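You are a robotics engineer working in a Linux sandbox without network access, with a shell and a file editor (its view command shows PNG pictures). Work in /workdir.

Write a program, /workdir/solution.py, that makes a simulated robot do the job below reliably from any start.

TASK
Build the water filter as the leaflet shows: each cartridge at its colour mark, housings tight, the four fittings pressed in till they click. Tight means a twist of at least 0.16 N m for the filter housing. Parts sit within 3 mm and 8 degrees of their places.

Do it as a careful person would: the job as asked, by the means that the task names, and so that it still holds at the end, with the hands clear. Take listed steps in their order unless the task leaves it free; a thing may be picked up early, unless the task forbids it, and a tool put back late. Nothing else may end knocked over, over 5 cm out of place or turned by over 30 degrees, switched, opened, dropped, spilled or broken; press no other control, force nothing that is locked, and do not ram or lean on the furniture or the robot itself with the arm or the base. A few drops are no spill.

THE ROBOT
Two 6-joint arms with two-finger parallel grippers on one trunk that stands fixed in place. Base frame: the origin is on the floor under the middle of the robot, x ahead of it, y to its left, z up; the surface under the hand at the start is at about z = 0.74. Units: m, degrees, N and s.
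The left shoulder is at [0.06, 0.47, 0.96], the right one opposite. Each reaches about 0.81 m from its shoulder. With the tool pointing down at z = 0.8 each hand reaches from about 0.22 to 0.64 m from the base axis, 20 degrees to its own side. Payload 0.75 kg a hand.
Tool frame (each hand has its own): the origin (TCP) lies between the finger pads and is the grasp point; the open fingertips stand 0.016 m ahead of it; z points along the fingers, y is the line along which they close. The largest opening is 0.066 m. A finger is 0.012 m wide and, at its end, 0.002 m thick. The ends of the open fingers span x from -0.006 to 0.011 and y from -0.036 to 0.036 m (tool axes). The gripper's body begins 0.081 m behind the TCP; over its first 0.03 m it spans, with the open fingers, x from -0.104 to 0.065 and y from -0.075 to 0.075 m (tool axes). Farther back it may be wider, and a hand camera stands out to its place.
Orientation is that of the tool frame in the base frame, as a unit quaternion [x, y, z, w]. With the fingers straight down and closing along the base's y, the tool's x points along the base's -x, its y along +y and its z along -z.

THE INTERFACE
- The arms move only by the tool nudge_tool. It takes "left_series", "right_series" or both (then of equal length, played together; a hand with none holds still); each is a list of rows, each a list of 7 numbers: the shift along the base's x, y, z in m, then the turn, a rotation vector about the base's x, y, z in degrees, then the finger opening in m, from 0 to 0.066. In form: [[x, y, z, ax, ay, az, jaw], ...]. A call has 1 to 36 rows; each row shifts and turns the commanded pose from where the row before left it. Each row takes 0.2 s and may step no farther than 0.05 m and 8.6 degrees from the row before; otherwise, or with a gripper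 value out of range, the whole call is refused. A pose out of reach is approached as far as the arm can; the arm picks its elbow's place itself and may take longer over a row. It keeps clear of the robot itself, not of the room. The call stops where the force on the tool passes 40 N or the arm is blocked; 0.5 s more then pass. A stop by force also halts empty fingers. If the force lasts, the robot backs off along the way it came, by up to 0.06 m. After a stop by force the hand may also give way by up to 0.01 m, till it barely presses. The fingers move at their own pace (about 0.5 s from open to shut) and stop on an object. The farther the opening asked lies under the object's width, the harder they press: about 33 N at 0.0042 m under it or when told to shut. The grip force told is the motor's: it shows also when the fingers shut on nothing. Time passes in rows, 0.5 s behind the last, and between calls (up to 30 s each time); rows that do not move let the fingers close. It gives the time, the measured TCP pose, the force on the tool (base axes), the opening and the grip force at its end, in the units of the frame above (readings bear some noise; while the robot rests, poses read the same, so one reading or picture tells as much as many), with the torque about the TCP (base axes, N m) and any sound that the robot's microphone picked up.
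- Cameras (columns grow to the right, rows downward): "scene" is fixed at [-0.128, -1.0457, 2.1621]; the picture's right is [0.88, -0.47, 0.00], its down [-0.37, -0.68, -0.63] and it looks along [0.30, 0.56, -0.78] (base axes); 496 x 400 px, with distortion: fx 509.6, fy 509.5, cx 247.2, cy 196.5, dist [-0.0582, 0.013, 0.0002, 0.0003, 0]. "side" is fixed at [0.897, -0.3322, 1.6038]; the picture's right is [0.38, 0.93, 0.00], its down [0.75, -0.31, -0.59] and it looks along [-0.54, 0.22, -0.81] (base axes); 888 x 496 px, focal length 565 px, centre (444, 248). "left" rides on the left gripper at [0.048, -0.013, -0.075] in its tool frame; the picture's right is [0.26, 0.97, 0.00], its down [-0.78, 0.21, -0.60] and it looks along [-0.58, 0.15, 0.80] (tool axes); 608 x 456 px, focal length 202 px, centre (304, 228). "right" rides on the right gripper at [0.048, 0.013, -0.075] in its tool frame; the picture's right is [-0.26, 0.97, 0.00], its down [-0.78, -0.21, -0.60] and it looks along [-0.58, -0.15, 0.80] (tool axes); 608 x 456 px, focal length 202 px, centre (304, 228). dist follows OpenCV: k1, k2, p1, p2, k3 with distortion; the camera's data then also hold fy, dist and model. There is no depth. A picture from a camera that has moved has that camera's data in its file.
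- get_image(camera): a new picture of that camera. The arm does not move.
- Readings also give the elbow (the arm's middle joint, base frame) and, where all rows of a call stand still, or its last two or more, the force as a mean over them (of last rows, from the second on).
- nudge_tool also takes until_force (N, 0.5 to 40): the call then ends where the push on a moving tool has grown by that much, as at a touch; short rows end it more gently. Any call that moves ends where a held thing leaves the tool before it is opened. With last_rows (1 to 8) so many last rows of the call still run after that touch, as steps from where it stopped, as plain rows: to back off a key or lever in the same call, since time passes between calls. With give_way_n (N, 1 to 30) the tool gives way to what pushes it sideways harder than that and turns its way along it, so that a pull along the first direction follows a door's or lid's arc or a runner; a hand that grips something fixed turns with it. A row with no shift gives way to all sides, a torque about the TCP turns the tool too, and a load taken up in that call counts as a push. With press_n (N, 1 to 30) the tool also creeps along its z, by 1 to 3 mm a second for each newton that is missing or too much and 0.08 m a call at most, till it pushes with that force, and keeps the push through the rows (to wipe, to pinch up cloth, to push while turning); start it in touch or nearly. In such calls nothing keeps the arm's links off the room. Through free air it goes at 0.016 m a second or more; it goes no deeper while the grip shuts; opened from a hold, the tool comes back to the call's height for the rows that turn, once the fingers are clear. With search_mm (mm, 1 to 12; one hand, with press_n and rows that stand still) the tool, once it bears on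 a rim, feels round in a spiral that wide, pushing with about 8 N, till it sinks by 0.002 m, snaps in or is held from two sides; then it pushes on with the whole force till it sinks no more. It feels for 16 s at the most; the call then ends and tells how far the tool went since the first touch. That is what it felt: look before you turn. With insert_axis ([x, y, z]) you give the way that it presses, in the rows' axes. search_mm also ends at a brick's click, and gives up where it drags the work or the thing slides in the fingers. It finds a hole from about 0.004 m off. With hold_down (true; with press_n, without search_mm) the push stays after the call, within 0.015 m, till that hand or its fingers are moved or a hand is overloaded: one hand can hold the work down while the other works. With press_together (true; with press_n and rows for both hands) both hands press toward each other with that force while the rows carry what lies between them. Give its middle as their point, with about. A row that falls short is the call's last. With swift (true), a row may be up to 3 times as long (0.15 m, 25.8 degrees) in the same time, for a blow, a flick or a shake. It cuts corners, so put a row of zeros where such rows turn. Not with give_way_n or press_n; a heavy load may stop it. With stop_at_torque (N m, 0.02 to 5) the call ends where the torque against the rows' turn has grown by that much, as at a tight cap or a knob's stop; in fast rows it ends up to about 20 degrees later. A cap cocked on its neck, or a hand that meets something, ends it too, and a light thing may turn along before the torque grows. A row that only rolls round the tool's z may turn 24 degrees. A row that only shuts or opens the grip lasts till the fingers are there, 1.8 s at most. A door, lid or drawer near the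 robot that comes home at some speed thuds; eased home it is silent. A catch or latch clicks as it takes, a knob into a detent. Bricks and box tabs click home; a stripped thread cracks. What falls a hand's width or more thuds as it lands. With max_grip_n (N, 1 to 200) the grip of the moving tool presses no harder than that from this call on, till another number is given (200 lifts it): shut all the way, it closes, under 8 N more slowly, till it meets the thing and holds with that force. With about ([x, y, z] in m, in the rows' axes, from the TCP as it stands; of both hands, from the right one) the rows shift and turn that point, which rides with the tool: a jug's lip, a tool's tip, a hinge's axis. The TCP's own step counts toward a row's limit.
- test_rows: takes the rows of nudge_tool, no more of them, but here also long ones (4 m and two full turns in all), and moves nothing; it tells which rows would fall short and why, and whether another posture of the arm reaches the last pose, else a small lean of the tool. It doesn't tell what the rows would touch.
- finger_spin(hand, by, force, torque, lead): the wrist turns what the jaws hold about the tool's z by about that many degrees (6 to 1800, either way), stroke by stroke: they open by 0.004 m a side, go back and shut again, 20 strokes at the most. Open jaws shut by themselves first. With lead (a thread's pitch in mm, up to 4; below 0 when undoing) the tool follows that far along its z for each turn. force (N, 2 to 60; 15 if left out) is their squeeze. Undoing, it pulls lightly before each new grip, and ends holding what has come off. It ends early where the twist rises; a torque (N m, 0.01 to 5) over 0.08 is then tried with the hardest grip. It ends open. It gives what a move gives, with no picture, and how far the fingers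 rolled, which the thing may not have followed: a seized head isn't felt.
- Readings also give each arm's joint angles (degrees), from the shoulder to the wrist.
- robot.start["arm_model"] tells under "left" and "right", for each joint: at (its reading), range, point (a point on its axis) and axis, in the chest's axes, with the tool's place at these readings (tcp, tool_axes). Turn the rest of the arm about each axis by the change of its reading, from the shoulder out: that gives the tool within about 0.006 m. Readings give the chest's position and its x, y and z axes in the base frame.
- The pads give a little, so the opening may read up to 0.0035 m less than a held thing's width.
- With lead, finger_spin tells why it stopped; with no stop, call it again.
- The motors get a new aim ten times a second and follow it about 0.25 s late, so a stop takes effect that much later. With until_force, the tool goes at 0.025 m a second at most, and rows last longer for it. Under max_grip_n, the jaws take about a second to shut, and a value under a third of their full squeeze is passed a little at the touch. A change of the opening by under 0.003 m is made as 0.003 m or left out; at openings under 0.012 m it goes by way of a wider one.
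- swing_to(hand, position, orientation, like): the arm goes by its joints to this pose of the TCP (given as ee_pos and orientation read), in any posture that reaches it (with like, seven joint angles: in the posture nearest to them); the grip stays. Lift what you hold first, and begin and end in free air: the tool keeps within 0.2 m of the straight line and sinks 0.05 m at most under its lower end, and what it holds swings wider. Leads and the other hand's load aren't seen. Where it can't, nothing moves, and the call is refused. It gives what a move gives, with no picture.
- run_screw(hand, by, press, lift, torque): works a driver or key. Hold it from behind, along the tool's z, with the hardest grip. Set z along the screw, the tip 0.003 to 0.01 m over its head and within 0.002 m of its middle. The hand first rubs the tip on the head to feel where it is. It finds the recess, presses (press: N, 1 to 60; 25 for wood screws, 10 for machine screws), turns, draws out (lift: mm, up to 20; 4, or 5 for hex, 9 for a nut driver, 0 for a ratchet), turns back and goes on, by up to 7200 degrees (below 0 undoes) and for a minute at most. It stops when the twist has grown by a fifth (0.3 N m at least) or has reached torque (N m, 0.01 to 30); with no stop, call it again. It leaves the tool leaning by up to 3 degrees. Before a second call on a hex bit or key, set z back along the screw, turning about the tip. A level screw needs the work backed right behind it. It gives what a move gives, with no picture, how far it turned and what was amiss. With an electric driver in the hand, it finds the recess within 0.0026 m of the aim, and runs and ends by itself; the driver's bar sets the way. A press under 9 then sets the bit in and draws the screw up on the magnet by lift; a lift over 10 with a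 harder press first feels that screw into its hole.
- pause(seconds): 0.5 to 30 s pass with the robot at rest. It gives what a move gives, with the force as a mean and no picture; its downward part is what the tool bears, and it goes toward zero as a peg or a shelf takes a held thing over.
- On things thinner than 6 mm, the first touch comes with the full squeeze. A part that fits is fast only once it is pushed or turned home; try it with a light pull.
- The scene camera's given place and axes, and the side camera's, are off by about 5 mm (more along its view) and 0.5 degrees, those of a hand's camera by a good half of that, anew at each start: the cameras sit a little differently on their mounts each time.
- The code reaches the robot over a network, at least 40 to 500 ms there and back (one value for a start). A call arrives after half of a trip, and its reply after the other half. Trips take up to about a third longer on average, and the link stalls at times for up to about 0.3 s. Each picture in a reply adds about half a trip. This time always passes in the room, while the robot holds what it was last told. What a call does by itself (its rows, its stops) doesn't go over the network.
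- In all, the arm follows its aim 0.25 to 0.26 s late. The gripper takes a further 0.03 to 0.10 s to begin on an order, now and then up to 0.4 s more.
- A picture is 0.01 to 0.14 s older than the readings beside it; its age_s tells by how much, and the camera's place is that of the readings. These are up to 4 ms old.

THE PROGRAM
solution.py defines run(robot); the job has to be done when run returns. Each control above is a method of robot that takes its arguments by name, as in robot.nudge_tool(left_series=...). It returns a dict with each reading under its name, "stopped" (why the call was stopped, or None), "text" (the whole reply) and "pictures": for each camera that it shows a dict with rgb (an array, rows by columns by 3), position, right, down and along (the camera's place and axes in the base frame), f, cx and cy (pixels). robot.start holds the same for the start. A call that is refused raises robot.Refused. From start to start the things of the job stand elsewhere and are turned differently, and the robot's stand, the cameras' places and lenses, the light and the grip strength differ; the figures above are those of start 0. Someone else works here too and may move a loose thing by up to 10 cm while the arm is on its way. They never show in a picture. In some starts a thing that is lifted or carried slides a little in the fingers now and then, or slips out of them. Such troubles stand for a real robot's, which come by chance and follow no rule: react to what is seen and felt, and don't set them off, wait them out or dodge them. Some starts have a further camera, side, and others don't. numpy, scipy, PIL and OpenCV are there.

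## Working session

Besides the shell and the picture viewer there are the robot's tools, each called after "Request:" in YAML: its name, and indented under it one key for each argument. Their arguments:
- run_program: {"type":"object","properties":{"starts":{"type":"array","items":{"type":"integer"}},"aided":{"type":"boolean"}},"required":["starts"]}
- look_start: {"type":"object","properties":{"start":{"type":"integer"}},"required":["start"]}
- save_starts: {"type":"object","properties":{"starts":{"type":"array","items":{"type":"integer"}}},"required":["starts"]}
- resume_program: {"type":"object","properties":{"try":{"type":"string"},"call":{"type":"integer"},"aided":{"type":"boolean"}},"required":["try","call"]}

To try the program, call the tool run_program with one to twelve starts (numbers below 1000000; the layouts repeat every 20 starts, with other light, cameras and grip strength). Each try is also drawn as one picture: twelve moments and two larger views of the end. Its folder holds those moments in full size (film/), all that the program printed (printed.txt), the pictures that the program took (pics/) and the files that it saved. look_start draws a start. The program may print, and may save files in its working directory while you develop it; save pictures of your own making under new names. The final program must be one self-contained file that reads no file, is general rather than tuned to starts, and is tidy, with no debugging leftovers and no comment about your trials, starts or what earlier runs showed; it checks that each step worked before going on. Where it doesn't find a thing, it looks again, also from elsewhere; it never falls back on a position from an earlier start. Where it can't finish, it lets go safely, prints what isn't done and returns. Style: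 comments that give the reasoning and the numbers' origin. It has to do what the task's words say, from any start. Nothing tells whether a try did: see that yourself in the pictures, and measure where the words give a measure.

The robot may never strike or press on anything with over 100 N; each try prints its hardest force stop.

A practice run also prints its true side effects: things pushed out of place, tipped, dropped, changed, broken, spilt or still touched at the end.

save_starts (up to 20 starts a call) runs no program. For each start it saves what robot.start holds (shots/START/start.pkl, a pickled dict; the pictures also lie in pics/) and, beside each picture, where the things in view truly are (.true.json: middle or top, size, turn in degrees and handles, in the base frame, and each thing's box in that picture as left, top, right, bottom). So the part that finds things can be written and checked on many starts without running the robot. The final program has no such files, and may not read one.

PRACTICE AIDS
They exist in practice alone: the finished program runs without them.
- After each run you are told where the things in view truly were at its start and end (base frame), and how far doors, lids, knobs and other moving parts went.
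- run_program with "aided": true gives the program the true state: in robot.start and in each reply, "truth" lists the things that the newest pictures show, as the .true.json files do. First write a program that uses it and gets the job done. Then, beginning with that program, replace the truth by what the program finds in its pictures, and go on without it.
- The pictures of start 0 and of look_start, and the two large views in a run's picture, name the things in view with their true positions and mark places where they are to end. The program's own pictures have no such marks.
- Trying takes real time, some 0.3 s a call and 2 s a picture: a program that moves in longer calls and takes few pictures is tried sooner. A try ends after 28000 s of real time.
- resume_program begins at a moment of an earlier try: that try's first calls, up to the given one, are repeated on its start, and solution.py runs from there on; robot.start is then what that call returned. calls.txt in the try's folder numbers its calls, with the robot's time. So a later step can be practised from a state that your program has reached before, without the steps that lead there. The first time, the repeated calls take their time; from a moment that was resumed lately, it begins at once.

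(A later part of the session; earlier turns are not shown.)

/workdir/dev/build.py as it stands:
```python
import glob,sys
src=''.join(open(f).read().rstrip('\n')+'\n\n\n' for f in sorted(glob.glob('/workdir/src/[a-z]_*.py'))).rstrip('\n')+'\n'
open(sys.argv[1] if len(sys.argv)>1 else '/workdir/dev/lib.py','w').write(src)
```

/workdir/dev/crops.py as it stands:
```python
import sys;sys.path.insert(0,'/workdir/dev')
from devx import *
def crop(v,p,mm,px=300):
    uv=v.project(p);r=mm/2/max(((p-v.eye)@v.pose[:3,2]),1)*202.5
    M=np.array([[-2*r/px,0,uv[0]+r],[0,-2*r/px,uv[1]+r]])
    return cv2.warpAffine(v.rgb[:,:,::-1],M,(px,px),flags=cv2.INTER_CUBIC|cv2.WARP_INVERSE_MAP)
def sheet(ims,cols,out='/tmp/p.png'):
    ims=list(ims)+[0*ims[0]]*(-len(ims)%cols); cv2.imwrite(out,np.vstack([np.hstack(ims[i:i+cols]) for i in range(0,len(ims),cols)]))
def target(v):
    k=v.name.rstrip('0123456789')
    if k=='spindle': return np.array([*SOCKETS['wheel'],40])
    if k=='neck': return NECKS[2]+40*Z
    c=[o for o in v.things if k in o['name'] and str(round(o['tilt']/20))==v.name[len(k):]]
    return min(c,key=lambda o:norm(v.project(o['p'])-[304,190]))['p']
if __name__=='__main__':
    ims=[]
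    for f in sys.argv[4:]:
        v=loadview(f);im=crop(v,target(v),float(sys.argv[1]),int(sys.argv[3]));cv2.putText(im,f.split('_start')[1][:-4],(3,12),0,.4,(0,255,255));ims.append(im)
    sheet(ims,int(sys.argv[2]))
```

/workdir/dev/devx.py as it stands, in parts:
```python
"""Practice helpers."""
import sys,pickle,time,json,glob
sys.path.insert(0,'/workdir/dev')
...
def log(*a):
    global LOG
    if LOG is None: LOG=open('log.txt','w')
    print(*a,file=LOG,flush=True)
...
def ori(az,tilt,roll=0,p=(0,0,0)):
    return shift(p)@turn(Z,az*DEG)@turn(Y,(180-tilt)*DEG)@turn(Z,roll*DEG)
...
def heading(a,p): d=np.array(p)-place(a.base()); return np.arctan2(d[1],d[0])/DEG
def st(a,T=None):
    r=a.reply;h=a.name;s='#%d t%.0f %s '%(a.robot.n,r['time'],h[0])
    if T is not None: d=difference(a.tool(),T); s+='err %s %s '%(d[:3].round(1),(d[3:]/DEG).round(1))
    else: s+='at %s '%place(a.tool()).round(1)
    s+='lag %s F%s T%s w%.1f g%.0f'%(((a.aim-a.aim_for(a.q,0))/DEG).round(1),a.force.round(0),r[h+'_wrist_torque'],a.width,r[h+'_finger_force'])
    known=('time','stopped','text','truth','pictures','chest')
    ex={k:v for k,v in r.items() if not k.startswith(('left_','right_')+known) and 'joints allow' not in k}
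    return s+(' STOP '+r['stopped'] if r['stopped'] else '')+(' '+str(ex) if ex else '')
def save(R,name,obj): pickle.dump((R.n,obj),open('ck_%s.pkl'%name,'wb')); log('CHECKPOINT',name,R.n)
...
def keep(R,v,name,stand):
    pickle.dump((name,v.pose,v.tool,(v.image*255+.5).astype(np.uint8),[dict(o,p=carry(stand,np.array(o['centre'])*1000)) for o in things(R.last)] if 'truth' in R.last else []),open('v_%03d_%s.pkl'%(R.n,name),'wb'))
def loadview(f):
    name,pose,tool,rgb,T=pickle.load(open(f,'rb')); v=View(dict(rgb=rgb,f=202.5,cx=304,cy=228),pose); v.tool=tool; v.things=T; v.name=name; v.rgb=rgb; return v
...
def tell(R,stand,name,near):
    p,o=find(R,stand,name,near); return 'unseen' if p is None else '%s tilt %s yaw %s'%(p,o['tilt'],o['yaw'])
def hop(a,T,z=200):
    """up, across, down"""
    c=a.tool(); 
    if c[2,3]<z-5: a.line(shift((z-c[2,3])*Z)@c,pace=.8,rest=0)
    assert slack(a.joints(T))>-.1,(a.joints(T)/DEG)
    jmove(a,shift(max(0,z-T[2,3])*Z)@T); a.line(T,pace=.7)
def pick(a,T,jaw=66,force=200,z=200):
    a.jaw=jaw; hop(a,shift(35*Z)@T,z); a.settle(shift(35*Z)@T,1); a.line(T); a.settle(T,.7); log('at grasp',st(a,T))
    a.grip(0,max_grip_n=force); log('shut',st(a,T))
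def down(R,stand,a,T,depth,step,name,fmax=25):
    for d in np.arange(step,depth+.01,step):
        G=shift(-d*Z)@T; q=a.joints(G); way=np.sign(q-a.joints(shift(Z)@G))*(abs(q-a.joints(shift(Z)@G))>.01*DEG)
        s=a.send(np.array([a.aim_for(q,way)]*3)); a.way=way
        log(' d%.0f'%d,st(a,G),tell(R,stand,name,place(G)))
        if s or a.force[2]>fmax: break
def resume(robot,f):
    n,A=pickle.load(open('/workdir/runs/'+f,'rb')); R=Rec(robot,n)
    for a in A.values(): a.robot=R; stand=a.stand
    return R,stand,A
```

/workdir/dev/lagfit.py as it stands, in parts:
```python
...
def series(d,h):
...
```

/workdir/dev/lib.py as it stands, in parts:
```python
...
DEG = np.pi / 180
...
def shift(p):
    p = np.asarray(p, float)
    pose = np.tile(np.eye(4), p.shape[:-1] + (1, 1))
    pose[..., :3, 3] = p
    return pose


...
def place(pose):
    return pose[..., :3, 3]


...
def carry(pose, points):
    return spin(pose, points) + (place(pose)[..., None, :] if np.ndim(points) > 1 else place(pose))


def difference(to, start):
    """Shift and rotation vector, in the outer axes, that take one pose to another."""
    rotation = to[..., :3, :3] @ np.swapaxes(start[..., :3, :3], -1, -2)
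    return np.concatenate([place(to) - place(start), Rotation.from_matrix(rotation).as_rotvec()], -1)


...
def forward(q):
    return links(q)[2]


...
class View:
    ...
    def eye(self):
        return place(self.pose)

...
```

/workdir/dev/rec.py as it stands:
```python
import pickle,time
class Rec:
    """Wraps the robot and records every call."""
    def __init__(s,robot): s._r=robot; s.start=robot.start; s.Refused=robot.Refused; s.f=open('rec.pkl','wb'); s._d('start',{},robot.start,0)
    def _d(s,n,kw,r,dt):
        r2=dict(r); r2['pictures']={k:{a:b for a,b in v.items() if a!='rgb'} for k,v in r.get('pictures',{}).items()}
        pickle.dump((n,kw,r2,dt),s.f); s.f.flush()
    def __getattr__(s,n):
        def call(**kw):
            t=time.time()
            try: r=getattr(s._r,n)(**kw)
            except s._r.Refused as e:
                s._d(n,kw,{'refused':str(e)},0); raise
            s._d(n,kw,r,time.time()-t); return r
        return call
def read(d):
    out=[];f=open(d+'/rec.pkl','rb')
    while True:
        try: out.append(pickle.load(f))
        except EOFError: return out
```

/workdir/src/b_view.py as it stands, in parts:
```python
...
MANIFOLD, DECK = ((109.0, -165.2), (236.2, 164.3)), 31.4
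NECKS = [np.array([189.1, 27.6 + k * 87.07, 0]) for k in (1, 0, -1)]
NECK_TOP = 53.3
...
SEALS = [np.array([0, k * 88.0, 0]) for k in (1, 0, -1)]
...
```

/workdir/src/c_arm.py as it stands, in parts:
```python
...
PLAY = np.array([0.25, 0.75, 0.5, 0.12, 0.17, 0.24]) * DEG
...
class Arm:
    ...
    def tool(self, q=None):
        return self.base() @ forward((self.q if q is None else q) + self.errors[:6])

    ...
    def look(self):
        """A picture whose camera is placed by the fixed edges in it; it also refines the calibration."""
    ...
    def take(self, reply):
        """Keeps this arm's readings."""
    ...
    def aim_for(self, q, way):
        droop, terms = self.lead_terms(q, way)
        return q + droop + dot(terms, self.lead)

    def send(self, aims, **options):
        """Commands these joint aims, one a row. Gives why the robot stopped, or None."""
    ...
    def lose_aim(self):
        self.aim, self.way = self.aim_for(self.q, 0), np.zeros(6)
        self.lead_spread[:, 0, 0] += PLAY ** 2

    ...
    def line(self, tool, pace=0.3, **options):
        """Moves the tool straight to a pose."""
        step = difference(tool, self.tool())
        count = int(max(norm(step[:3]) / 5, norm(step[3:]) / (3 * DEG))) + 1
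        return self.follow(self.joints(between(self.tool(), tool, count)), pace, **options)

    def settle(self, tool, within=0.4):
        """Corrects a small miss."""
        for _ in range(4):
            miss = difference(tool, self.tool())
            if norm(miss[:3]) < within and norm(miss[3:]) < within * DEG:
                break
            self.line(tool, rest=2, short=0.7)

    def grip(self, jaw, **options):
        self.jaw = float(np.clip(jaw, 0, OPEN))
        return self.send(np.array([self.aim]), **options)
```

```bash
cd /workdir; sed -n '/CHECK/,$p' runs/010_start7/log.txt | sed 's/ lag \[[^]]*\]//; s/  */ /g' 
```

```text
CHECKPOINT cal 22
at grasp #31 t67 l err [ 1.4 -2.1 3.4] [-0.5 -0.4 -0.4] F[ 4. -5. 13.] T[0.2, -0.3, -0.07] w65.8 g0
shut #32 t72 l err [1.6 0.1 3.5] [-0.6 -0.4 0.4] F[ 0. -0. 18.] T[0.15, -0.04, -0.03] w54.5 g4
#33 t73 l err [1.6 0.1 3.5] [-0.6 -0.4 0.4] F[-0. -0. 19.] T[0.15, -0.1, -0.01] w54.5 g3
#35 t78 l at [-5.2 91.8 45.9] F[ 0. -0. 0.] T[-0.03, 0.0, 0.01] w19.8 g0 STOP stopped in row 13 (left hand): the held thing left the tool; the commanded pose is now the measured one [-3. 91. 14.] tilt 0 yaw -83.0
#43 t92 l err [ 4.5 -1.9 10.8] [-0.4 -1.4 0.2] F[-8. 5. 10.] T[0.14, 0.15, 0.01] w0.0 g9 {'stops so far': '2, the hardest at 41 N'} [-2. 91. 14.] tilt 0 yaw -83.0
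 d3 #44 t93 l err [ 4.7 -1.8 13.5] [-0.8 -2. -0. ] F[-4. 3. 23.] T[0.1, 0.19, -0.01] w0.0 g9 {'stops so far': '2, the hardest at 41 N'} [-2. 91. 14.] tilt 0 yaw -83.0
#47 t97 l at [187.3 115.1 103.1] F[ 1. 0. -2.] T[0.0, 0.09, -0.11] w66.0 g0 {'stops so far': '2, the hardest at 41 N'} [-2. 90. 14.] tilt 0 yaw -83.0
at grasp #58 t120 l err [ 0. -1.5 3.4] [-0.5 -0.3 0. ] F[-6. 5. 20.] T[0.1, 0.04, 0.05] w66.0 g0 {'stops so far': '2, the hardest at 41 N'}
shut #59 t123 l err [ 0.9 -1.6 3.3] [-0.5 -0.2 0.1] F[-6. 5. 21.] T[0.25, -0.06, 0.11] w52.0 g8 {'stops so far': '2, the hardest at 41 N'}
#60 t125 l err [ 0.8 -1.4 3.3] [-0.5 -0.4 0.1] F[-5. 5. 21.] T[-0.15, 0.2, -0.1] w51.3 g8 {'stops so far': '2, the hardest at 41 N'}
#62 t129 l at [ 4.2 0.2 51.4] F[ 0. -0. 0.] T[-0.02, 0.04, -0.04] w18.6 g0 STOP stopped in row 12 (left hand): the held thing left the tool; the commanded pose is now the measured one {'stops so far': '2, the hardest at 41 N'} [ 0. 5. 14.] tilt 0 yaw -93.0
#70 t144 l err [ 4.8 -3.9 6.4] [-1.2 -1.4 0.1] F[11. -9. 10.] T[-0.12, -0.14, 0.01] w0.0 g10 {'stops so far': '2, the hardest at 41 N'} [ 0. 5. 14.] tilt 0 yaw -93.0
 d3 #71 t145 l err [ 4.8 -3.8 9.4] [-1. -1.6 0. ] F[10. -6. 12.] T[-0.01, -0.1, -0.02] w0.0 g11 {'stops so far': '2, the hardest at 41 N'} [ 0. 5. 14.] tilt 0 yaw -93.0
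#74 t153 l at [181. 26.9 101.4] F[ 0. -1. -3.] T[-0.08, -0.03, 0.03] w66.0 g0 {'stops so far': '2, the hardest at 41 N'} [ 0. 5. 14.] tilt 0 yaw -93.0
CHECKPOINT seal 74
at grasp #82 t171 l err [ 0.2 -0.3 0.2] [-0.1 0.1 0.2] F[-2. 1. 2.] T[0.02, 0.12, 0.03] w60.3 g0 {'stops so far': '2, the hardest at 41 N'}
shut #83 t172 l err [ 1.3 -0.4 0.6] [ 0.1 -0.3 0.1] F[-2. 0. 1.] T[0.04, -0.08, -0.03] w35.7 g34 {'stops so far': '2, the hardest at 41 N'}
#91 t186 l err [1.5 0.9 2.1] [-0.2 -0.4 0.1] F[ 4. -3. -2.] T[-0.07, -0.07, 0.01] w35.7 g32 {'stops so far': '2, the hardest at 41 N'} [189. 116. 104.] tilt 0 yaw -107.0
 d3 #92 t188 l err [2. 0.4 0.5] [-0.4 -0.2 -0.2] F[-1. -0. 4.] T[0.1, 0.17, 0.02] w35.7 g33 {'stops so far': '2, the hardest at 41 N'} [189. 116. 100.] tilt 1 yaw -107.0
 d6 #93 t189 l err [2.8 0.4 3.3] [-0.5 -0.7 0. ] F[-0. 0. 6.] T[0.11, 0.16, -0.02] w35.7 g33 {'stops so far': '2, the hardest at 41 N'} [190. 115. 100.] tilt 2 yaw -107.0
 d9 #94 t190 l err [ 3.7 -0.2 5.7] [-0.7 -1.1 -0. ] F[-0. 0. 8.] T[0.1, 0.19, -0.03] w35.7 g32 {'stops so far': '2, the hardest at 41 N'} [191. 115. 99.] tilt 3 yaw -106.0
 d12 #95 t191 l err [ 5.1 -0.7 8.4] [-0.9 -1.3 -0.1] F[ 0. 0. 10.] T[0.08, 0.16, -0.05] w35.7 g33 {'stops so far': '2, the hardest at 41 N'} [192. 115. 99.] tilt 4 yaw -106.0
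 d15 #96 t193 l err [ 6.3 -1.2 10.7] [-1.1 -1.7 -0.1] F[ 1. 0. 11.] T[0.08, 0.19, 0.0] w35.7 g32 {'stops so far': '2, the hardest at 41 N'} [193. 114. 98.] tilt 6 yaw -105.0
 d18 #97 t194 l err [ 7.1 -1.6 13.3] [-1.4 -2.1 -0. ] F[ 2. -0. 11.] T[0.11, 0.22, -0.04] w35.4 g32 {'stops so far': '2, the hardest at 41 N'} [193. 114. 98.] tilt 6 yaw -105.0
 d21 #98 t195 l err [ 8.7 -2.6 15.4] [-1.6 -2.6 -0. ] F[ 2. -1. 13.] T[0.12, 0.15, -0.02] w35.4 g32 {'stops so far': '2, the hardest at 41 N'} [195. 114. 97.] tilt 9 yaw -105.0
 d24 #99 t197 l err [ 9.7 -2.9 17.6] [-1.7 -2.8 -0. ] F[ 3. -1. 14.] T[0.08, 0.2, -0.06] w35.4 g32 {'stops so far': '2, the hardest at 41 N'} [195. 113. 97.] tilt 10 yaw -104.0
 d27 #100 t198 l err [10.6 -3.5 20. ] [-1.8 -3.2 -0.1] F[ 3. -1. 15.] T[0.1, 0.17, -0.01] w35.4 g32 {'stops so far': '2, the hardest at 41 N'} [196. 113. 96.] tilt 11 yaw -104.0
 d30 #101 t199 l err [11.9 -3.9 22.2] [-2.1 -3.5 0.1] F[ 3. -1. 16.] T[0.07, 0.22, -0.01] w35.4 g32 {'stops so far': '2, the hardest at 41 N'} [197. 112. 96.] tilt 12 yaw -104.0
 d33 #102 t200 l err [12.5 -4.4 24.9] [-2.2 -3.6 0.1] F[ 1. -0. 18.] T[0.01, 0.21, -0.03] w35.4 g32 {'stops so far': '2, the hardest at 41 N'} [197. 112. 96.] tilt 13 yaw -103.0
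 d36 #103 t202 l err [13. -4.5 27.6] [-2.5 -4. 0.3] F[ 2. -0. 19.] T[-0.09, 0.07, 0.0] w35.4 g32 {'stops so far': '2, the hardest at 41 N'} [198. 112. 96.] tilt 13 yaw -103.0
 d39 #104 t203 l err [13.5 -4.6 30.2] [-2.6 -4.1 0.5] F[ 0. 1. 21.] T[-0.06, 0.28, 0.0] w35.4 g32 {'stops so far': '2, the hardest at 41 N'} [198. 112. 95.] tilt 14 yaw -103.0
 d42 #105 t204 l err [15.2 -5.5 32.5] [-2.8 -4.5 0.5] F[ 1. -0. 22.] T[-0.03, 0.21, -0.01] w35.4 g32 {'stops so far': '2, the hardest at 41 N'} [200. 111. 95.] tilt 15 yaw -103.0
relaxed #107 t206 l at [204.8 109.2 123.1] F[-0. 0. 0.] T[-0.09, -0.06, 0.08] w35.4 g32 {'stops so far': '2, the hardest at 41 N'}
#110 t210 l at [208.3 107.1 194.8] F[ 0. -0. -3.] T[0.0, -0.07, 0.0] w60.5 g0 {'stops so far': '2, the hardest at 41 N'} [247. 111. 31.] tilt 135 yaw -101.0
at grasp #122 t239 l err [1.9 4.1 0.5] [ 0.3 -0.3 1.4] F[-1. -1. 1.] T[0.0, -0.01, -0.03] w60.5 g0 {'stops so far': '2, the hardest at 41 N'}
shut #123 t240 l err [2.4 3.9 0.8] [-0.1 -0.2 1.6] F[-1. -0. 2.] T[0.05, 0.1, 0.01] w36.6 g33 {'stops so far': '2, the hardest at 41 N'}
#131 t257 l err [-1.2 1.3 -3.3] [0.1 0.5 0.2] F[ 0. -0. 2.] T[0.06, 0.09, -0.03] w36.6 g33 {'stops so far': '2, the hardest at 41 N'} [186. 29. 100.] tilt 4 yaw 18.0
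 d3 #132 t259 l err [-1.4 -0.7 -0.1] [-0.7 0.5 0.1] F[-0. -0. 2.] T[0.05, 0.1, 0.02] w36.6 g32 {'stops so far': '2, the hardest at 41 N'} [186. 27. 100.] tilt 4 yaw 18.0
 d6 #133 t260 l err [ 0.1 -1.2 2.7] [-0.8 -0. -0. ] F[-0. -1. 3.] T[0.04, 0.13, -0.02] w36.6 g33 {'stops so far': '2, the hardest at 41 N'} [187. 26. 100.] tilt 4 yaw 18.0
 d9 #134 t261 l err [ 0.6 -1.6 5.4] [-1. -0.3 0. ] F[ 0. -1. 5.] T[0.03, 0.11, 0.02] w36.6 g33 {'stops so far': '2, the hardest at 41 N'} [188. 26. 100.] tilt 4 yaw 18.0
 d12 #135 t263 l err [ 1.7 -2.5 8.1] [-1.2 -0.6 0. ] F[-0. -0. 7.] T[0.05, 0.13, -0.03] w36.3 g32 {'stops so far': '2, the hardest at 41 N'} [189. 25. 99.] tilt 5 yaw 18.0
 d15 #136 t264 l err [ 2.7 -3.1 10.8] [-1.6 -0.9 0. ] F[-0. -1. 7.] T[0.01, 0.12, 0.04] w36.3 g32 {'stops so far': '2, the hardest at 41 N'} [189. 25. 99.] tilt 6 yaw 19.0
 d18 #137 t265 l err [ 3.4 -4.1 13.5] [-1.7 -1.2 0.2] F[-0. -1. 9.] T[0.08, 0.08, 0.02] w36.6 g32 {'stops so far': '2, the hardest at 41 N'} [190. 24. 99.] tilt 7 yaw 19.0
 d21 #138 t266 l err [ 4.6 -4.9 15.9] [-2.1 -1.5 0.2] F[-0. -1. 11.] T[0.02, 0.18, 0.04] w36.3 g32 {'stops so far': '2, the hardest at 41 N'} [191. 24. 99.] tilt 8 yaw 19.0
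 d24 #139 t268 l err [ 5.3 -5.5 18.4] [-2.3 -1.7 0.1] F[ 1. -2. 11.] T[0.05, 0.08, 0.02] w36.3 g32 {'stops so far': '2, the hardest at 41 N'} [191. 23. 98.] tilt 9 yaw 19.0
 d27 #140 t269 l err [ 6.2 -6.3 21. ] [-2.6 -2.2 0.2] F[ 1. -1. 13.] T[0.04, 0.12, 0.01] w36.3 g33 {'stops so far': '2, the hardest at 41 N'} [192. 23. 98.] tilt 10 yaw 20.0
 d30 #141 t270 l err [ 7.2 -7.4 23.4] [-2.7 -2.4 0. ] F[ 1. -2. 13.] T[0.0, 0.11, -0.01] w36.3 g32 {'stops so far': '2, the hardest at 41 N'} [193. 22. 98.] tilt 11 yaw 20.0
 d33 #142 t272 l err [ 7.5 -8.2 26.2] [-2.9 -2.7 -0.1] F[ 1. -0. 15.] T[0.02, 0.16, 0.0] w36.3 g32 {'stops so far': '2, the hardest at 41 N'} [193. 21. 97.] tilt 12 yaw 20.0
 d36 #143 t273 l err [ 8.2 -8.7 28.9] [-3.1 -3. 0.1] F[ 0. -1. 17.] T[0.05, 0.1, -0.01] w36.3 g31 {'stops so far': '2, the hardest at 41 N'} [194. 21. 97.] tilt 13 yaw 20.0
 d39 #144 t274 l err [ 8.9 -9.4 31.6] [-3.3 -3.2 0.2] F[-1. -1. 18.] T[0.0, 0.09, 0.0] w36.3 g32 {'stops so far': '2, the hardest at 41 N'} [194. 20. 97.] tilt 14 yaw 20.0
 d42 #145 t275 l err [ 9.3 -10.6 34. ] [-3.5 -3.8 -0.1] F[ 1. -1. 18.] T[-0.02, 0.18, 0.05] w36.1 g32 {'stops so far': '2, the hardest at 41 N'} [195. 20. 97.] tilt 15 yaw 20.0
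 d45 #146 t277 l err [ 10.6 -10.9 36.6] [-3.7 -4. -0.1] F[ 1. -2. 19.] T[0.0, 0.04, 0.07] w36.1 g32 {'stops so far': '2, the hardest at 41 N'} [196. 19. 97.] tilt 15 yaw 19.0
 d48 #147 t278 l err [ 11.1 -11.3 39. ] [-3.8 -4.4 -0.1] F[ 0. -0. 20.] T[-0.02, 0.11, 0.02] w36.1 g31 {'stops so far': '2, the hardest at 41 N'} [196. 19. 97.] tilt 16 yaw 18.0
 d51 #148 t279 l err [ 11.7 -11.4 40.2] [-3.8 -4.4 -0.1] F[ 1. -1. 21.] T[0.03, 0.09, 0.04] w35.7 g30 {'stops so far': '2, the hardest at 41 N'} [197. 19. 97.] tilt 15 yaw 16.0
relaxed #150 t281 l at [200.9 16.8 121.6] F[ 2. -1. 2.] T[-0.05, -0.14, 0.01] w35.4 g29 {'stops so far': '2, the hardest at 41 N'}
#153 t285 l at [200.7 15.2 188.9] F[ 1. 0. -3.] T[-0.02, -0.04, -0.02] w59.6 g0 {'stops so far': '2, the hardest at 41 N'} [274. -97. 8.] tilt 90 yaw 171.0
CHECKPOINT cart 153
```

```bash
cd /workdir; python3 - <<'E'
import sys;sys.path.insert(0,'dev')
from devx import *
import rec
L=rec.read('runs/010_start7')
for n,kw,r,k in L:
    if r.get('stopped'): print(k,r['stopped'],r['left_contact_force'])
# stiffness
from lagfit import tau
E
cat > dev/stiff.py <<'E'
import sys;sys.path.insert(0,'/workdir/dev')
from devx import *
import re
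import rec
from lagplot import series
D=series('runs/010_start7','left')
def jac(q):
    return np.array([difference(forward(q+1e-5*e),forward(q))/1e-5 for e in np.eye(6)]).T
for t0,t1 in ((186,204.5),(257,279.5)):
    d=D[(D[:,0]>t0)&(D[:,0]<t1)]
    lag=(d[:,1:7]-d[:,7:13])/DEG
    tq=np.array([-jac(r[7:13]).T@np.r_[r[14:17]/1000,r[17:20]] for r in d])
    print(np.c_[lag-lag[0],tq][::2])
    print([ (np.polyfit(lag[:,j],tq[:,j],1)[0]).round(2) for j in range(6)])
E
python3 dev/stiff.py
```

```text
34 stopped in row 13 (left hand): the held thing left the tool; the commanded pose is now the measured one [0.0, -0.2, 0.1]
39 stopped in row 5 (left hand): the force on the tool passed its limit at 40 N (the readings are from after the stop); the commanded pose is now the measured one [-2.7, 1.0, 6.3]
41 stopped in row 5 (left hand): the force on the tool passed its limit at 41 N (the readings are from after the stop); the commanded pose is now the measured one [-3.0, 1.3, 5.6]
61 stopped in row 12 (left hand): the held thing left the tool; the commanded pose is now the measured one [0.3, -0.2, 0.4]
005_start0 l 22 off [-0.2 -0.6 13.5  1.4 -0.9 -0.1] droop [ 0.18  0.18  0.34 -0.38] half [ 0.22 -0.17  1.31  0.12 -0.23  0.3 ] mu [ 0.12 -0.21  1.07] rms [0.16 0.18 0.42 0.27 0.39 0.29]
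005_start0 r 22 off [ 1.3  2.3  5.3 -0.6 -1.1 -0.1] droop [0.11 0.24 1.84 1.22] half [ 0.05  0.05 -1.06  0.    0.25  0.23] mu [ 0.1   0.49 -0.33] rms [0.18 0.16 0.23 0.23 0.3  0.28]
005_start3 l 22 off [-0.8  2.5 13.2  1.1 -0.8 -0.1] droop [0.16 0.17 1.08 0.34] half [ 0.1   0.98  1.58 -0.04  0.09  0.49] mu [-0.02 -0.23  0.39] rms [0.14 0.33 0.47 0.23 0.34 0.27]
005_start3 r 22 off [ 2.  -0.9  5.  -0.5 -0.9 -0.2] droop [0.12 0.31 1.1  0.02] half [ 0.16  0.45  7.28 -0.07  0.39  0.37] mu [ 0.03 -1.82 -1.14] rms [0.24 0.39 0.71 0.21 0.45 0.31]
005_start7 l 22 off [ 1.1  1.4  7.   0.9 -0.9  0. ] droop [ 0.14  0.24  0.15 -0.07] half [ 0.22 -0.03  0.03  0.04  0.18  0.34] mu [0.11 0.14 0.2 ] rms [0.15 0.21 0.36 0.22 0.27 0.28]
005_start7 r 22 off [ 3.2  1.4  6.6 -1.  -0.9  0.1] droop [0.12 0.17 1.03 1.57] half [0.13 0.65 3.25 0.06 0.54 0.25] mu [ 0.01 -0.71 -1.64] rms [0.15 0.16 0.32 0.18 0.27 0.23]
005_start1031 l 22 off [ 1.1  0.3  7.7  1.1 -0.8  0.4] droop [0.14 0.16 1.34 1.73] half [0.1  0.09 5.45 0.07 0.2  0.42] mu [ 0.07 -1.41  0.12] rms [0.18 0.37 0.68 0.23 0.39 0.29]
005_start1031 r 22 off [ 2.6  1.   6.4 -0.7 -0.9 -0.1] droop [0.13 0.14 0.91 1.03] half [ 0.22 -0.33 -2.7   0.07 -0.25  0.41] mu [0.13 0.81 0.78] rms [0.18 0.28 0.53 0.19 0.4  0.3 ]
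008_start0 l 31 off [ 0.9 -1.7 13.1  1.4 -0.8 -0.1] droop [ 0.13  0.26  0.38 -0.34] half [ 0.29  0.07 -0.61  0.01  0.1   0.12] mu [0.09 0.3  0.01] rms [0.08 0.08 0.13 0.37 0.18 0.37]
008_start0 r 8 off [ 0.8  0.5  7.1 -0.6 -1.1 -0.1] droop [0.17 0.16 0.3  0.47] half [0.28 0.24 0.93 0.13 0.11 0.18] mu [ 0.04 -0.15 -0.4 ] rms [0.08 0.08 0.1  0.08 0.2  0.18]
008_start7 l 8 off [-0.8  0.6  6.9  0.9 -0.8 -0. ] droop [0.18 0.12 1.52 0.71] half [ 0.45  0.7  -0.86  0.08 -0.08  0.41] mu [-0.04  0.39  1.57] rms [0.16 0.14 0.25 0.09 0.22 0.22]
008_start7 r 31 off [ 1.8  2.2 11.3 -1.1 -1.   0.2] droop [ 0.13  0.34 -1.07 -0.75] half [0.24 0.01 0.14 0.1  0.27 0.22] mu [ 0.09  0.11 -0.29] rms [0.08 0.1  0.16 0.45 0.15 0.43]
[ 0.    1.72  3.7  -0.22  0.03  0.  ] [0.   8.96 3.95 0.29 0.49 0.  ]
[[ 0.    0.    0.    0.    0.    0.   -0.04  2.22  1.49  0.01  0.3   0.02]
 [ 0.05  0.52 -0.1  -0.33  0.54  0.45  0.25  4.33  2.62  0.03  0.57 -0.02]
 [-0.03  0.82  0.2   0.09  0.69 -0.07  0.16  5.24  3.96  0.06  1.17  0.01]
 [-0.01  1.15  0.26  0.14  1.28 -0.07  0.12  6.85  5.43 -0.01  1.74 -0.03]
 [-0.02  1.51  0.44  0.28  1.37 -0.29  0.26  7.5   6.07  0.04  1.99 -0.01]
 [-0.05  1.86  0.72  0.65  1.27 -0.46  0.04  9.62  6.72  0.08  2.07  0.03]
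 [-0.01  2.46  0.61  0.27  1.4   0.29 -0.19 10.93  7.44  0.14  2.29  0.11]]
[np.float64(-0.3), np.float64(3.74), np.float64(7.37), np.float64(0.13), np.float64(1.41), np.float64(-0.0)]
[[ 0.    0.    0.    0.    0.    0.   -0.51  1.54  1.31 -0.06  0.43 -0.02]
 [-0.37  0.26 -0.08  1.5   0.31 -1.61  0.24  2.16  1.59  0.05  0.49  0.02]
 [-0.35  0.64  0.05  1.81  0.56 -1.88  0.12  3.24  2.16  0.03  0.68  0.  ]
 [-0.29  1.    0.21  1.78  0.83 -1.68  0.28  5.45  3.79  0.03  1.31  0.  ]
 [-0.35  1.29  0.43  3.24  1.01 -3.09  0.14  6.41  5.02  0.05  1.83  0.02]
 [-0.3   1.55  0.64  4.04  1.33 -3.96  0.15  7.39  5.58  0.08  2.05  0.04]
 [-0.18  2.04  0.61  3.53  1.62 -3.39  0.75  9.37  6.51  0.06  2.36  0.01]
 [-0.09  2.44  0.54  5.31  2.22 -4.9   0.24 10.37  7.4   0.15  2.73  0.12]
 [-0.12  2.82  0.64  6.51  2.36 -6.23  0.15 11.51  8.01  0.1   3.01  0.07]]
[np.float64(-0.1), np.float64(3.88), np.float64(7.73), np.float64(0.01), np.float64(1.32), np.float64(-0.01)]
```

View /workdir/runs/010_start7/film.png

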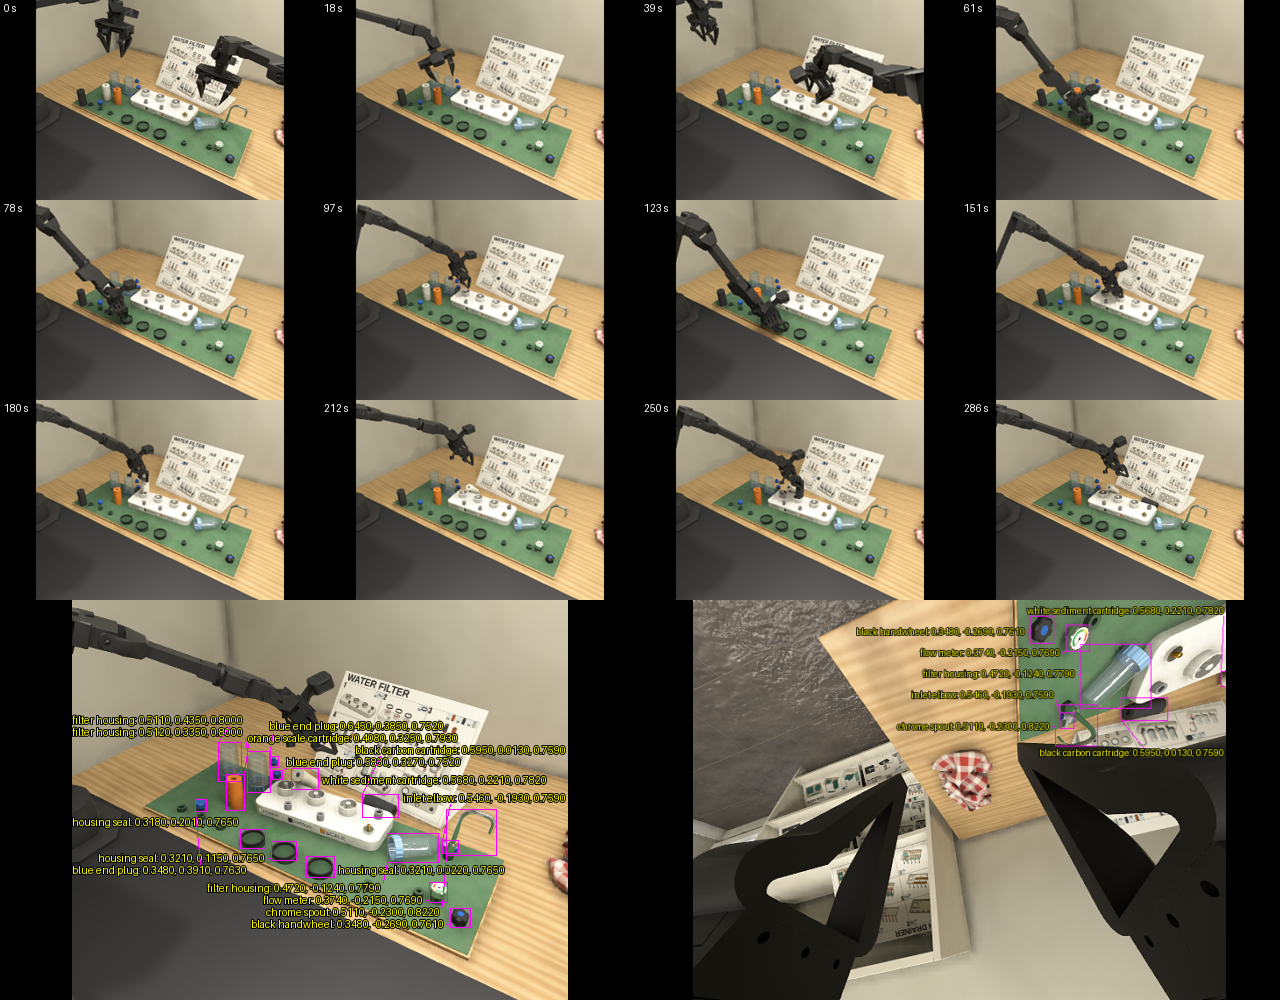

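```bash
cd /workdir; python3 - <<'E'
s=open('src/c_arm.py').read()
s=s.replace('''        self.aim, self.way = self.aim_for(self.q, 0), np.zeros(6)
        self.lead_spread[:, 0, 0] += PLAY ** 2''','''        """After a stop the robot takes the measured pose for its aim."""
        self.aim, self.way = self.q, np.zeros(6)
        self.lead_spread[:, 0, 0] += (0.5 * PLAY) ** 2''')
open('src/c_arm.py','w').write(s)
s=open('src/b_view.py').read()
s=s.replace("np.array([189.1, 27.6 + k * 87.07, 0])","np.array([189.2, 27.75 + k * 88.0, 0])")
open('src/b_view.py','w').write(s)
s=open('dev/devx.py').read()
s=s.replace("known=('time',","known=('stops so far','time',")
s=s.replace("""s+='lag %s F%s T%s w%.1f g%.0f'%(((a.aim-a.aim_for(a.q,0))/DEG).round(1),a.force.round(0),r[h+'_wrist_torque'],a.width,r[h+'_finger_force'])""",
"""s+='lag%s F%s Tz%.2f w%.1f g%.0f'%(((a.aim-a.aim_for(a.q,0))/DEG).round(1),a.force.round(0),r[h+'_wrist_torque'][2],a.width,r[h+'_finger_force'])
    s=re.sub(r' +',' ',s).replace('[ ','[').replace(' ]',']').replace('. ',' ').replace('.]',']')""").replace("import sys,pickle","import re,sys,pickle")
open('dev/devx.py','w').write(s)
E
python3 dev/build.py
cat > solution.py <<'E'
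import sys; sys.path.insert(0,'/workdir/dev')
from devx import *
def run(robot):
    R,stand,A=resume(robot,'010_start7/ck_cal.pkl'); a=A['left']
    for k,force,tilt in ((0,3,25),(1,10,35)):
        az=heading(a,NECKS[k]); T=ori(az,tilt,0,SEALS[k]+29*Z); pick(a,T,66,force,150); a.send(np.array([a.aim]*5)); log(st(a,T))
        a.line(shift(40*Z)@T); v=a.look(); keep(R,v,'sealheld',stand); log(st(a),tell(R,stand,'seal',place(T)))
        if a.width<30: a.grip(66); continue
        G=ori(az,tilt,0,NECKS[k]+(NECK_TOP+19+5)*Z); hop(a,G,120); a.settle(G); v=a.look(); keep(R,v,'sealover',stand); log(st(a,G),tell(R,stand,'seal',place(G)))
        down(R,stand,a,G,30,3,'seal',8); a.line(a.tool(),free=False); a.grip(66); a.line(shift(50*Z)@G); v=a.look(); keep(R,v,'sealdone',stand); log(st(a),tell(R,stand,'seal',place(G)))
    save(R,'seal',A)
    for k,name,p,tilt in ((0,'white',(87,289,42),30),):
        p=np.array(p); T=ori(heading(a,p),tilt,0,p+12*Z); pick(a,T,60,200,220)
        G=ori(heading(a,NECKS[k]),tilt,0,NECKS[k]+(58+54+3)*Z); hop(a,G,220)
        for i in range(5): a.line(G,rest=2,short=.7); log(st(a,G))
        v=a.look(); keep(R,v,'cartover',stand); log(st(a,G),tell(R,stand,name,place(G)))
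        save(R,'over',A)
        r=R.nudge_tool(left_series=[[0,0,0,0,0,0,0]]*5,press_n=10,search_mm=4,insert_axis=[0,0,-1]); a.take(r); log(st(a,G),tell(R,stand,name,place(G))); log([l for l in r['text'].split('\n') if not l.startswith(('left_','right_','chest'))])
        r=R.pause(seconds=1); a.take(r); log(st(a,G),tell(R,stand,name,place(G)))
        v=a.look(); keep(R,v,'cartin',stand)
E
```

```text
(no output)
```

Request:
resume_program:
  try: "010_start7"
  call: 22
  aided: true

```text
start 7: the program ran to its end; ended at 258 s after 81 calls; force stops 1, the hardest at 43 N; side effects: none; picture: runs/011_start7/film.png
truly, at the start (base frame, m): housing seal middle [0.321, 0.198, 0.765], turned -90.0 degrees; white sediment cartridge middle [0.408, 0.399, 0.793], turned -90.0 degrees; blue end plug middle [0.583, 0.327, 0.752], turned 172.0 degrees; housing seal middle [0.321, 0.11, 0.765], turned -90.0 degrees; black carbon cartridge middle [0.304, 0.468, 0.793], turned 36.0 degrees; blue end plug middle [0.348, 0.391, 0.763], turned -52.0 degrees; housing seal middle [0.321, 0.022, 0.765], turned -90.0 degrees; orange scale cartridge middle [0.408, 0.325, 0.793], turned -90.0 degrees; blue end plug middle [0.645, 0.385, 0.752], turned -83.0 degrees; filter housing middle [0.511, 0.335, 0.8], turned -90.0 degrees; filter housing middle [0.511, 0.435, 0.8], turned -90.0 degrees; filter housing middle [0.472, -0.124, 0.779], turned 38.0 degrees; chrome spout middle [0.511, -0.23, 0.822], turned -90.0 degrees; black handwheel middle [0.348, -0.269, 0.761], turned 15.0 degrees; inlet elbow middle [0.546, -0.193, 0.759], turned 1.0 degrees; flow meter middle [0.374, -0.215, 0.769], turned 96.0 degrees
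truly, at the end (base frame, m): housing seal middle [0.325, 0.196, 0.765], turned -85.0 degrees; white sediment cartridge middle [0.385, 0.368, 0.77], turned -76.0 degrees; blue end plug middle [0.583, 0.327, 0.752], turned 172.0 degrees; housing seal middle [0.321, 0.111, 0.765], turned -93.0 degrees; black carbon cartridge middle [0.339, 0.487, 0.77], turned 117.0 degrees; blue end plug middle [0.348, 0.391, 0.763], turned -52.0 degrees; housing seal middle [0.321, 0.022, 0.765], turned -90.0 degrees; orange scale cartridge middle [0.408, 0.325, 0.793], turned -90.0 degrees; blue end plug middle [0.645, 0.385, 0.752], turned -83.0 degrees; filter housing middle [0.51, 0.335, 0.8], turned -89.0 degrees; filter housing middle [0.502, 0.429, 0.8], turned -112.0 degrees; filter housing middle [0.472, -0.124, 0.779], turned 38.0 degrees; chrome spout middle [0.511, -0.23, 0.822], turned -90.0 degrees; black handwheel middle [0.348, -0.269, 0.761], turned 15.0 degrees; inlet elbow middle [0.546, -0.193, 0.759], turned 1.0 degrees; flow meter middle [0.374, -0.215, 0.769], turned 96.0 degrees
```

```bash
cd /workdir; cat $(ls -d runs/* | tail -1)/log.txt | cut -c1-400
```

```text
at grasp #33 t69 l err [-1.1 1.7 -1.4] [0.4 0.3 0.2] lag[-0.3 -0.4 0.5 1.8 -0.4 -1.8] F[2 -1 -3] Tz0.00 w66.0 g0
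shut #34 t72 l err [-2.1 0.4 -1.3] [0.2 0.5 -0.3] lag[-0.2 -0.4 0.4 2.2 0.1 -2.3] F[2 -2 -1] Tz-0.03 w51.5 g3
#35 t74 l err [-2.1 0.4 -1.2] [0.2 0.5 -0.3] lag[-0.2 -0.4 0.4 2.3 0 -2.4] F[3 -3 -0] Tz-0.03 w51.5 g4
#37 t77 l at [2.1 87.6 51.2] lag[-0.2 1.2 0.3 -0.2 0.3 0.1] F[-1 1 -1] Tz0.01 w17.3 g0 STOP stopped in row 8 (left hand): the held thing left the tool; the commanded pose is now the measured one [ 4. 86. 14.] tilt 0 yaw -85.0
at grasp #50 t102 l err [0.2 -0.8 0] [-0.1 -0.1 -0.2] lag[0.2 -0.5 -0.3 -0.7 -0.2 0.4] F[0 -1 -2] Tz-0.07 w66.0 g0
shut #51 t104 l err [0.3 -0.6 0.1] [-0.2 0.1 0.1] lag[0.2 -0.5 -0.3 -0.1 -0 0.2] F[-0 -1 -1] Tz0.20 w51.1 g8
#52 t105 l err [0.3 -0.6 0.2] [-0.2 0.1 0.1] lag[0.2 -0.5 -0.3 -0 -0 0.1] F[0 -1 -0] Tz0.05 w51.1 g8
#54 t108 l at [-2.6 1.6 48.4] lag[0.1 0.2 0.1 1.9 -0.2 -1.4] F[-0 -0 -1] Tz-0.02 w20.0 g0 STOP stopped in row 8 (left hand): the held thing left the tool; the commanded pose is now the measured one [ 0.  1. 14.] tilt 0 yaw -93.0
CHECKPOINT seal 55
at grasp #89 t228 l err [-28.1 5.2 -11.9] [-1.1 9.7 5.2] lag[0.3 0.4 -0.4 18.9 -0.1 12] F[2 -0 -1] Tz-0.03 w60.0 g0 {'left hand out of reach, approached as far as the arm can': 'row 1 (row 1: joint 4, 6 at its end (1 is at the shoulder); short by 0.001 m and 3.0 degrees)'}
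shut #90 t229 l err [-28.7 5.1 -12] [-1.1 9.8 5.1] lag[0.3 0.5 -0.4 19.2 -0.2 11.6] F[2 -0 -2] Tz-0.07 w0.0 g26
#94 t234 l err [-107.1 182.5 -78.2] [-14.9 16.8 49.4] lag[-8.6 2.5 -10.4 15.6 5.8 1.1] F[3 0 27] Tz-0.10 w0.0 g26 {'left hand out of reach, approached as far as the arm can': 'row 1 (row 1: joint 6 at its end (1 is at the shoulder); short by 0.02 m and 3.0 degrees)'}
#95 t235 l err [-83.8 192.7 -97] [-12.6 23.1 48.8] lag[38.9 -16.5 84.4 -884.8 -37 -870.7] F[1 -1 1] Tz0.00 w0.0 g0 STOP stopped in row 3 (left hand): the force on the tool passed its limit at 43 N (the readings are from after the stop); the commanded pose is now the measured one
#97 t237 l err [-82.8 177.5 -58.6] [-19.8 19.5 51.6] lag[-3.9 1.2 -3.4 8.4 1.3 0.8] F[4 0 -2] Tz0.01 w0.0 g0 {'left hand out of reach, approached as far as the arm can': 'row 2 (row 2: joint 6 at its end (1 is at the shoulder); short by 0.011 m and 2.0 degrees)'}
#98 t239 l err [-83.5 169.2 -54.7] [-16.8 21.6 45.8] lag[-8.6 2.7 -8 13.7 0.7 1.2] F[4 0 -2] Tz-0.06 w0.0 g0 {'left hand out of reach, approached as far as the arm can': 'row 7 (row 7: joint 6 at its end (1 is at the shoulder); short by 0.016 m and 3.0 degrees)'}
#99 t243 l err [-94.6 164.1 -42.8] [-12.7 20.8 39] lag[-9.1 4 -9.4 12.4 -0.3 1.2] F[4 -1 -2] Tz0.00 w0.0 g0 {'left hand out of reach, approached as far as the arm can': 'row 13 (row 13: joint 6 at its end (1 is at the shoulder); short by 0.013 m and 2.0 degrees)'}
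#100 t243 l err [-94.6 164.1 -42.8] [-12.7 20.8 39] lag[-9.1 4 -9.4 12.4 -0.3 1.2] F[4 -1 -2] Tz0.00 w0.0 g0 {'left hand out of reach, approached as far as the arm can': 'row 13 (row 13: joint 6 at its end (1 is at the shoulder); short by 0.013 m and 2.0 degrees)'} [ 64. 258.  19.] tilt 90 yaw -76.0
CHECKPOINT over 100
#101 t256 l err [-92.1 165.6 -48.6] [-12.4 19.7 39.4] lag[-8.9 3 -9.6 12.2 1.9 1.5] F[-0 1 1] Tz-0.01 w0.0 g0 {'left hand out of reach, approached as far as the arm can': 'row 4, 5 (row 4: joint 6 at its end (1 is at the shoulder); short by 0.0 m and 0.0 degrees)'} [ 64. 258.  19.] tilt 90 yaw -76.0
['time: 255.6', 'left hand out of reach, approached as far as the arm can: row 4, 5 (row 4: joint 6 at its end (1 is at the shoulder); short by 0.0 m and 0.0 degrees)', "left joints allow a turn about the tool's z of: [0.0, -350.0]", 'stops so far: 1, the hardest at 43 N']
#102 t257 l err [-92.2 165.6 -48.7] [-12.4 19.7 39.4] lag[-8.9 3 -9.7 12.2 1.9 1.4] F[-0 1 1] Tz-0.02 w0.0 g0 [ 64. 258.  19.] tilt 90 yaw -76.0
```

```bash
cd /workdir; cat > solution.py <<'E'
import sys; sys.path.insert(0,'/workdir/dev')
from devx import *
def run(robot):
    R,stand,A=resume(robot,'010_start7/ck_cal.pkl'); a=A['left']
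    for k,z in ((0,28),(1,24)):
        T=ori(heading(a,SEALS[k]),5,0,SEALS[k]+z*Z+[-3,3,0]*np.array(0)); hop(a,shift(20*Z)@T,150); a.line(T); a.settle(T,.7); log('at grasp',st(a,T))
        keep(R,a.look(),'seal0',stand)
        for w in (59,56,53,50,47,44) if k==0 else (58,55,52):
            a.grip(w,max_grip_n=200); a.send(np.array([a.aim]*2)); log(w,st(a,T),a.reply['left_finger_force'],tell(R,stand,'seal',place(T)))
            if w<54: keep(R,a.look(),'seal0',stand)
        for i in range(3):
            a.line(shift(4*Z)@a.tool(),pace=.1); log(st(a),a.reply['left_finger_force'],tell(R,stand,'seal',place(T)))
        keep(R,a.look(),'seal0',stand)
        a.line(T); a.grip(66); a.line(shift(40*Z)@T)
E
cat > dev/show.py <<'E'
import sys;sys.path.insert(0,'/workdir/dev')
from crops import *
ims=[]
for f in sys.argv[4:]:
    v=loadview(f);im=crop(v,carry(v.tool,np.array([0,0,10.])),float(sys.argv[1]),int(sys.argv[3]));cv2.putText(im,f.split('/')[-1][2:-4],(3,12),0,.4,(0,255,255));ims.append(im)
sheet(ims,int(sys.argv[2]))
E
echo 'ls -d /workdir/runs/* | tail -1' > dev/last; chmod +x dev/last
```

```text
(no output)
```

Request:
resume_program:
  try: "010_start7"
  call: 22
  aided: true

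```text
start 7: the program ran to its end; ended at 121 s after 54 calls; force stops 0; side effects: none; picture: runs/012_start7/film.png
truly, at the start (base frame, m): housing seal middle [0.321, 0.198, 0.765], turned -90.0 degrees; white sediment cartridge middle [0.408, 0.399, 0.793], turned -90.0 degrees; blue end plug middle [0.583, 0.327, 0.752], turned 172.0 degrees; housing seal middle [0.321, 0.11, 0.765], turned -90.0 degrees; black carbon cartridge middle [0.304, 0.468, 0.793], turned 36.0 degrees; blue end plug middle [0.348, 0.391, 0.763], turned -52.0 degrees; housing seal middle [0.321, 0.022, 0.765], turned -90.0 degrees; orange scale cartridge middle [0.408, 0.325, 0.793], turned -90.0 degrees; blue end plug middle [0.645, 0.385, 0.752], turned -83.0 degrees; filter housing middle [0.511, 0.335, 0.8], turned -90.0 degrees; filter housing middle [0.511, 0.435, 0.8], turned -90.0 degrees; filter housing middle [0.472, -0.124, 0.779], turned 38.0 degrees; chrome spout middle [0.511, -0.23, 0.822], turned -90.0 degrees; black handwheel middle [0.348, -0.269, 0.761], turned 15.0 degrees; inlet elbow middle [0.546, -0.193, 0.759], turned 1.0 degrees; flow meter middle [0.374, -0.215, 0.769], turned 96.0 degrees
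truly, at the end (base frame, m): housing seal middle [0.322, 0.198, 0.765], turned -82.0 degrees; white sediment cartridge middle [0.408, 0.399, 0.793], turned -90.0 degrees; blue end plug middle [0.583, 0.327, 0.752], turned 172.0 degrees; housing seal middle [0.317, 0.107, 0.765], turned -88.0 degrees; black carbon cartridge middle [0.304, 0.468, 0.793], turned 36.0 degrees; blue end plug middle [0.348, 0.391, 0.763], turned -52.0 degrees; housing seal middle [0.321, 0.022, 0.765], turned -90.0 degrees; orange scale cartridge middle [0.408, 0.325, 0.793], turned -90.0 degrees; blue end plug middle [0.645, 0.385, 0.752], turned -83.0 degrees; filter housing middle [0.511, 0.335, 0.8], turned -90.0 degrees; filter housing middle [0.511, 0.435, 0.8], turned -90.0 degrees; filter housing middle [0.472, -0.124, 0.779], turned 38.0 degrees; chrome spout middle [0.511, -0.23, 0.822], turned -90.0 degrees; black handwheel middle [0.348, -0.269, 0.761], turned 15.0 degrees; inlet elbow middle [0.546, -0.193, 0.759], turned 1.0 degrees; flow meter middle [0.374, -0.215, 0.769], turned 96.0 degrees
```

```bash
cd /workdir; L=$(dev/last); cut -c1-250 $L/log.txt| sed 's/lag\[[^]]*\]//'; python3 dev/show.py 100 4 330 $L/v_*
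```

```text
at grasp #29 t62 l err [0.4 0.3 0.4] [0.2 -0 0]  F[0 0 -2] Tz-0.01 w66.0 g0
59 #32 t64 l err [1.1 -0.2 1.6] [0.3 0.1 0]  F[0 1 -3] Tz0.04 w59.1 g0 0.1 [ 0. 88. 14.] tilt 0 yaw -90.0
56 #34 t66 l err [1.4 -0.4 2.1] [0.2 -0 0]  F[1 -0 -2] Tz0.03 w55.9 g0 0.0 [ 0. 89. 14.] tilt 0 yaw -90.0
53 #36 t68 l err [1.7 -0.7 2.4] [0.2 -0.1 -0.1]  F[1 -0 -1] Tz0.03 w53.1 g0 0.5 [ 1. 88. 14.] tilt 0 yaw -90.0
50 #39 t71 l err [2 -1.4 3] [0.2 -0.2 -0]  F[1 -1 -2] Tz0.03 w48.3 g1 1.1 [ 1. 88. 14.] tilt 0 yaw -90.0
47 #42 t73 l err [1.7 -2.4 3.4] [-0.2 -0.3 -0.4]  F[2 -2 -2] Tz-0.01 w45.5 g1 1.2 [ 1. 87. 14.] tilt 0 yaw -90.0
44 #45 t76 l err [1.9 -1.9 4.1] [-0 -0.3 -0.4]  F[1 0 -2] Tz-0.03 w43.0 g1 0.8 [ 1. 87. 14.] tilt 0 yaw -90.0
#47 t78 l at [2.2 86.2 35.5]  F[0 -0 -3] Tz-0.02 w43.0 g1 0.9 [ 1. 88. 14.] tilt 0 yaw -82.0
#48 t80 l at [1.9 86.1 38.9]  F[-0 -0 -3] Tz0.00 w42.8 g0 0.1 [ 0. 88. 14.] tilt 0 yaw -82.0
#49 t82 l at [2.5 85.6 43.3]  F[1 -1 -3] Tz-0.02 w42.8 g0 0.1 [ 0. 88. 14.] tilt 0 yaw -82.0
at grasp #61 t102 l err [1.4 -1.2 0.8] [-0 -0.2 0.2]  F[0 1 -3] Tz-0.01 w66.0 g0
58 #64 t104 l err [1.4 -1.6 1.7] [-0.1 -0.1 0.2]  F[1 -0 -3] Tz-0.03 w58.0 g0 0.1 [ 0.  0. 14.] tilt 0 yaw -90.0
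55 #66 t107 l err [1.6 -2.2 2.3] [-0.2 -0.3 0]  F[1 -1 -2] Tz-0.03 w55.0 g0 0.0 [ 0.  0. 14.] tilt 0 yaw -90.0
52 #68 t109 l err [1.2 -2.2 3] [-0 -0.2 0]  F[0 1 -1] Tz-0.01 w52.2 g0 0.0 [ 0.  0. 14.] tilt 0 yaw -90.0
#70 t112 l at [1.1 -2 31.7]  F[1 -1 -3] Tz0.00 w52.2 g1 0.9 [-1.  0. 16.] tilt 0 yaw -89.0
#71 t114 l at [1 -1.8 35.1]  F[0 -1 -3] Tz0.00 w52.2 g1 1.1 [-1.  1. 18.] tilt 0 yaw -89.0
#72 t115 l at [1 -2.1 39.3]  F[1 -1 -3] Tz0.02 w52.0 g0 0.1 [ 0.  0. 14.] tilt 0 yaw -88.0
```

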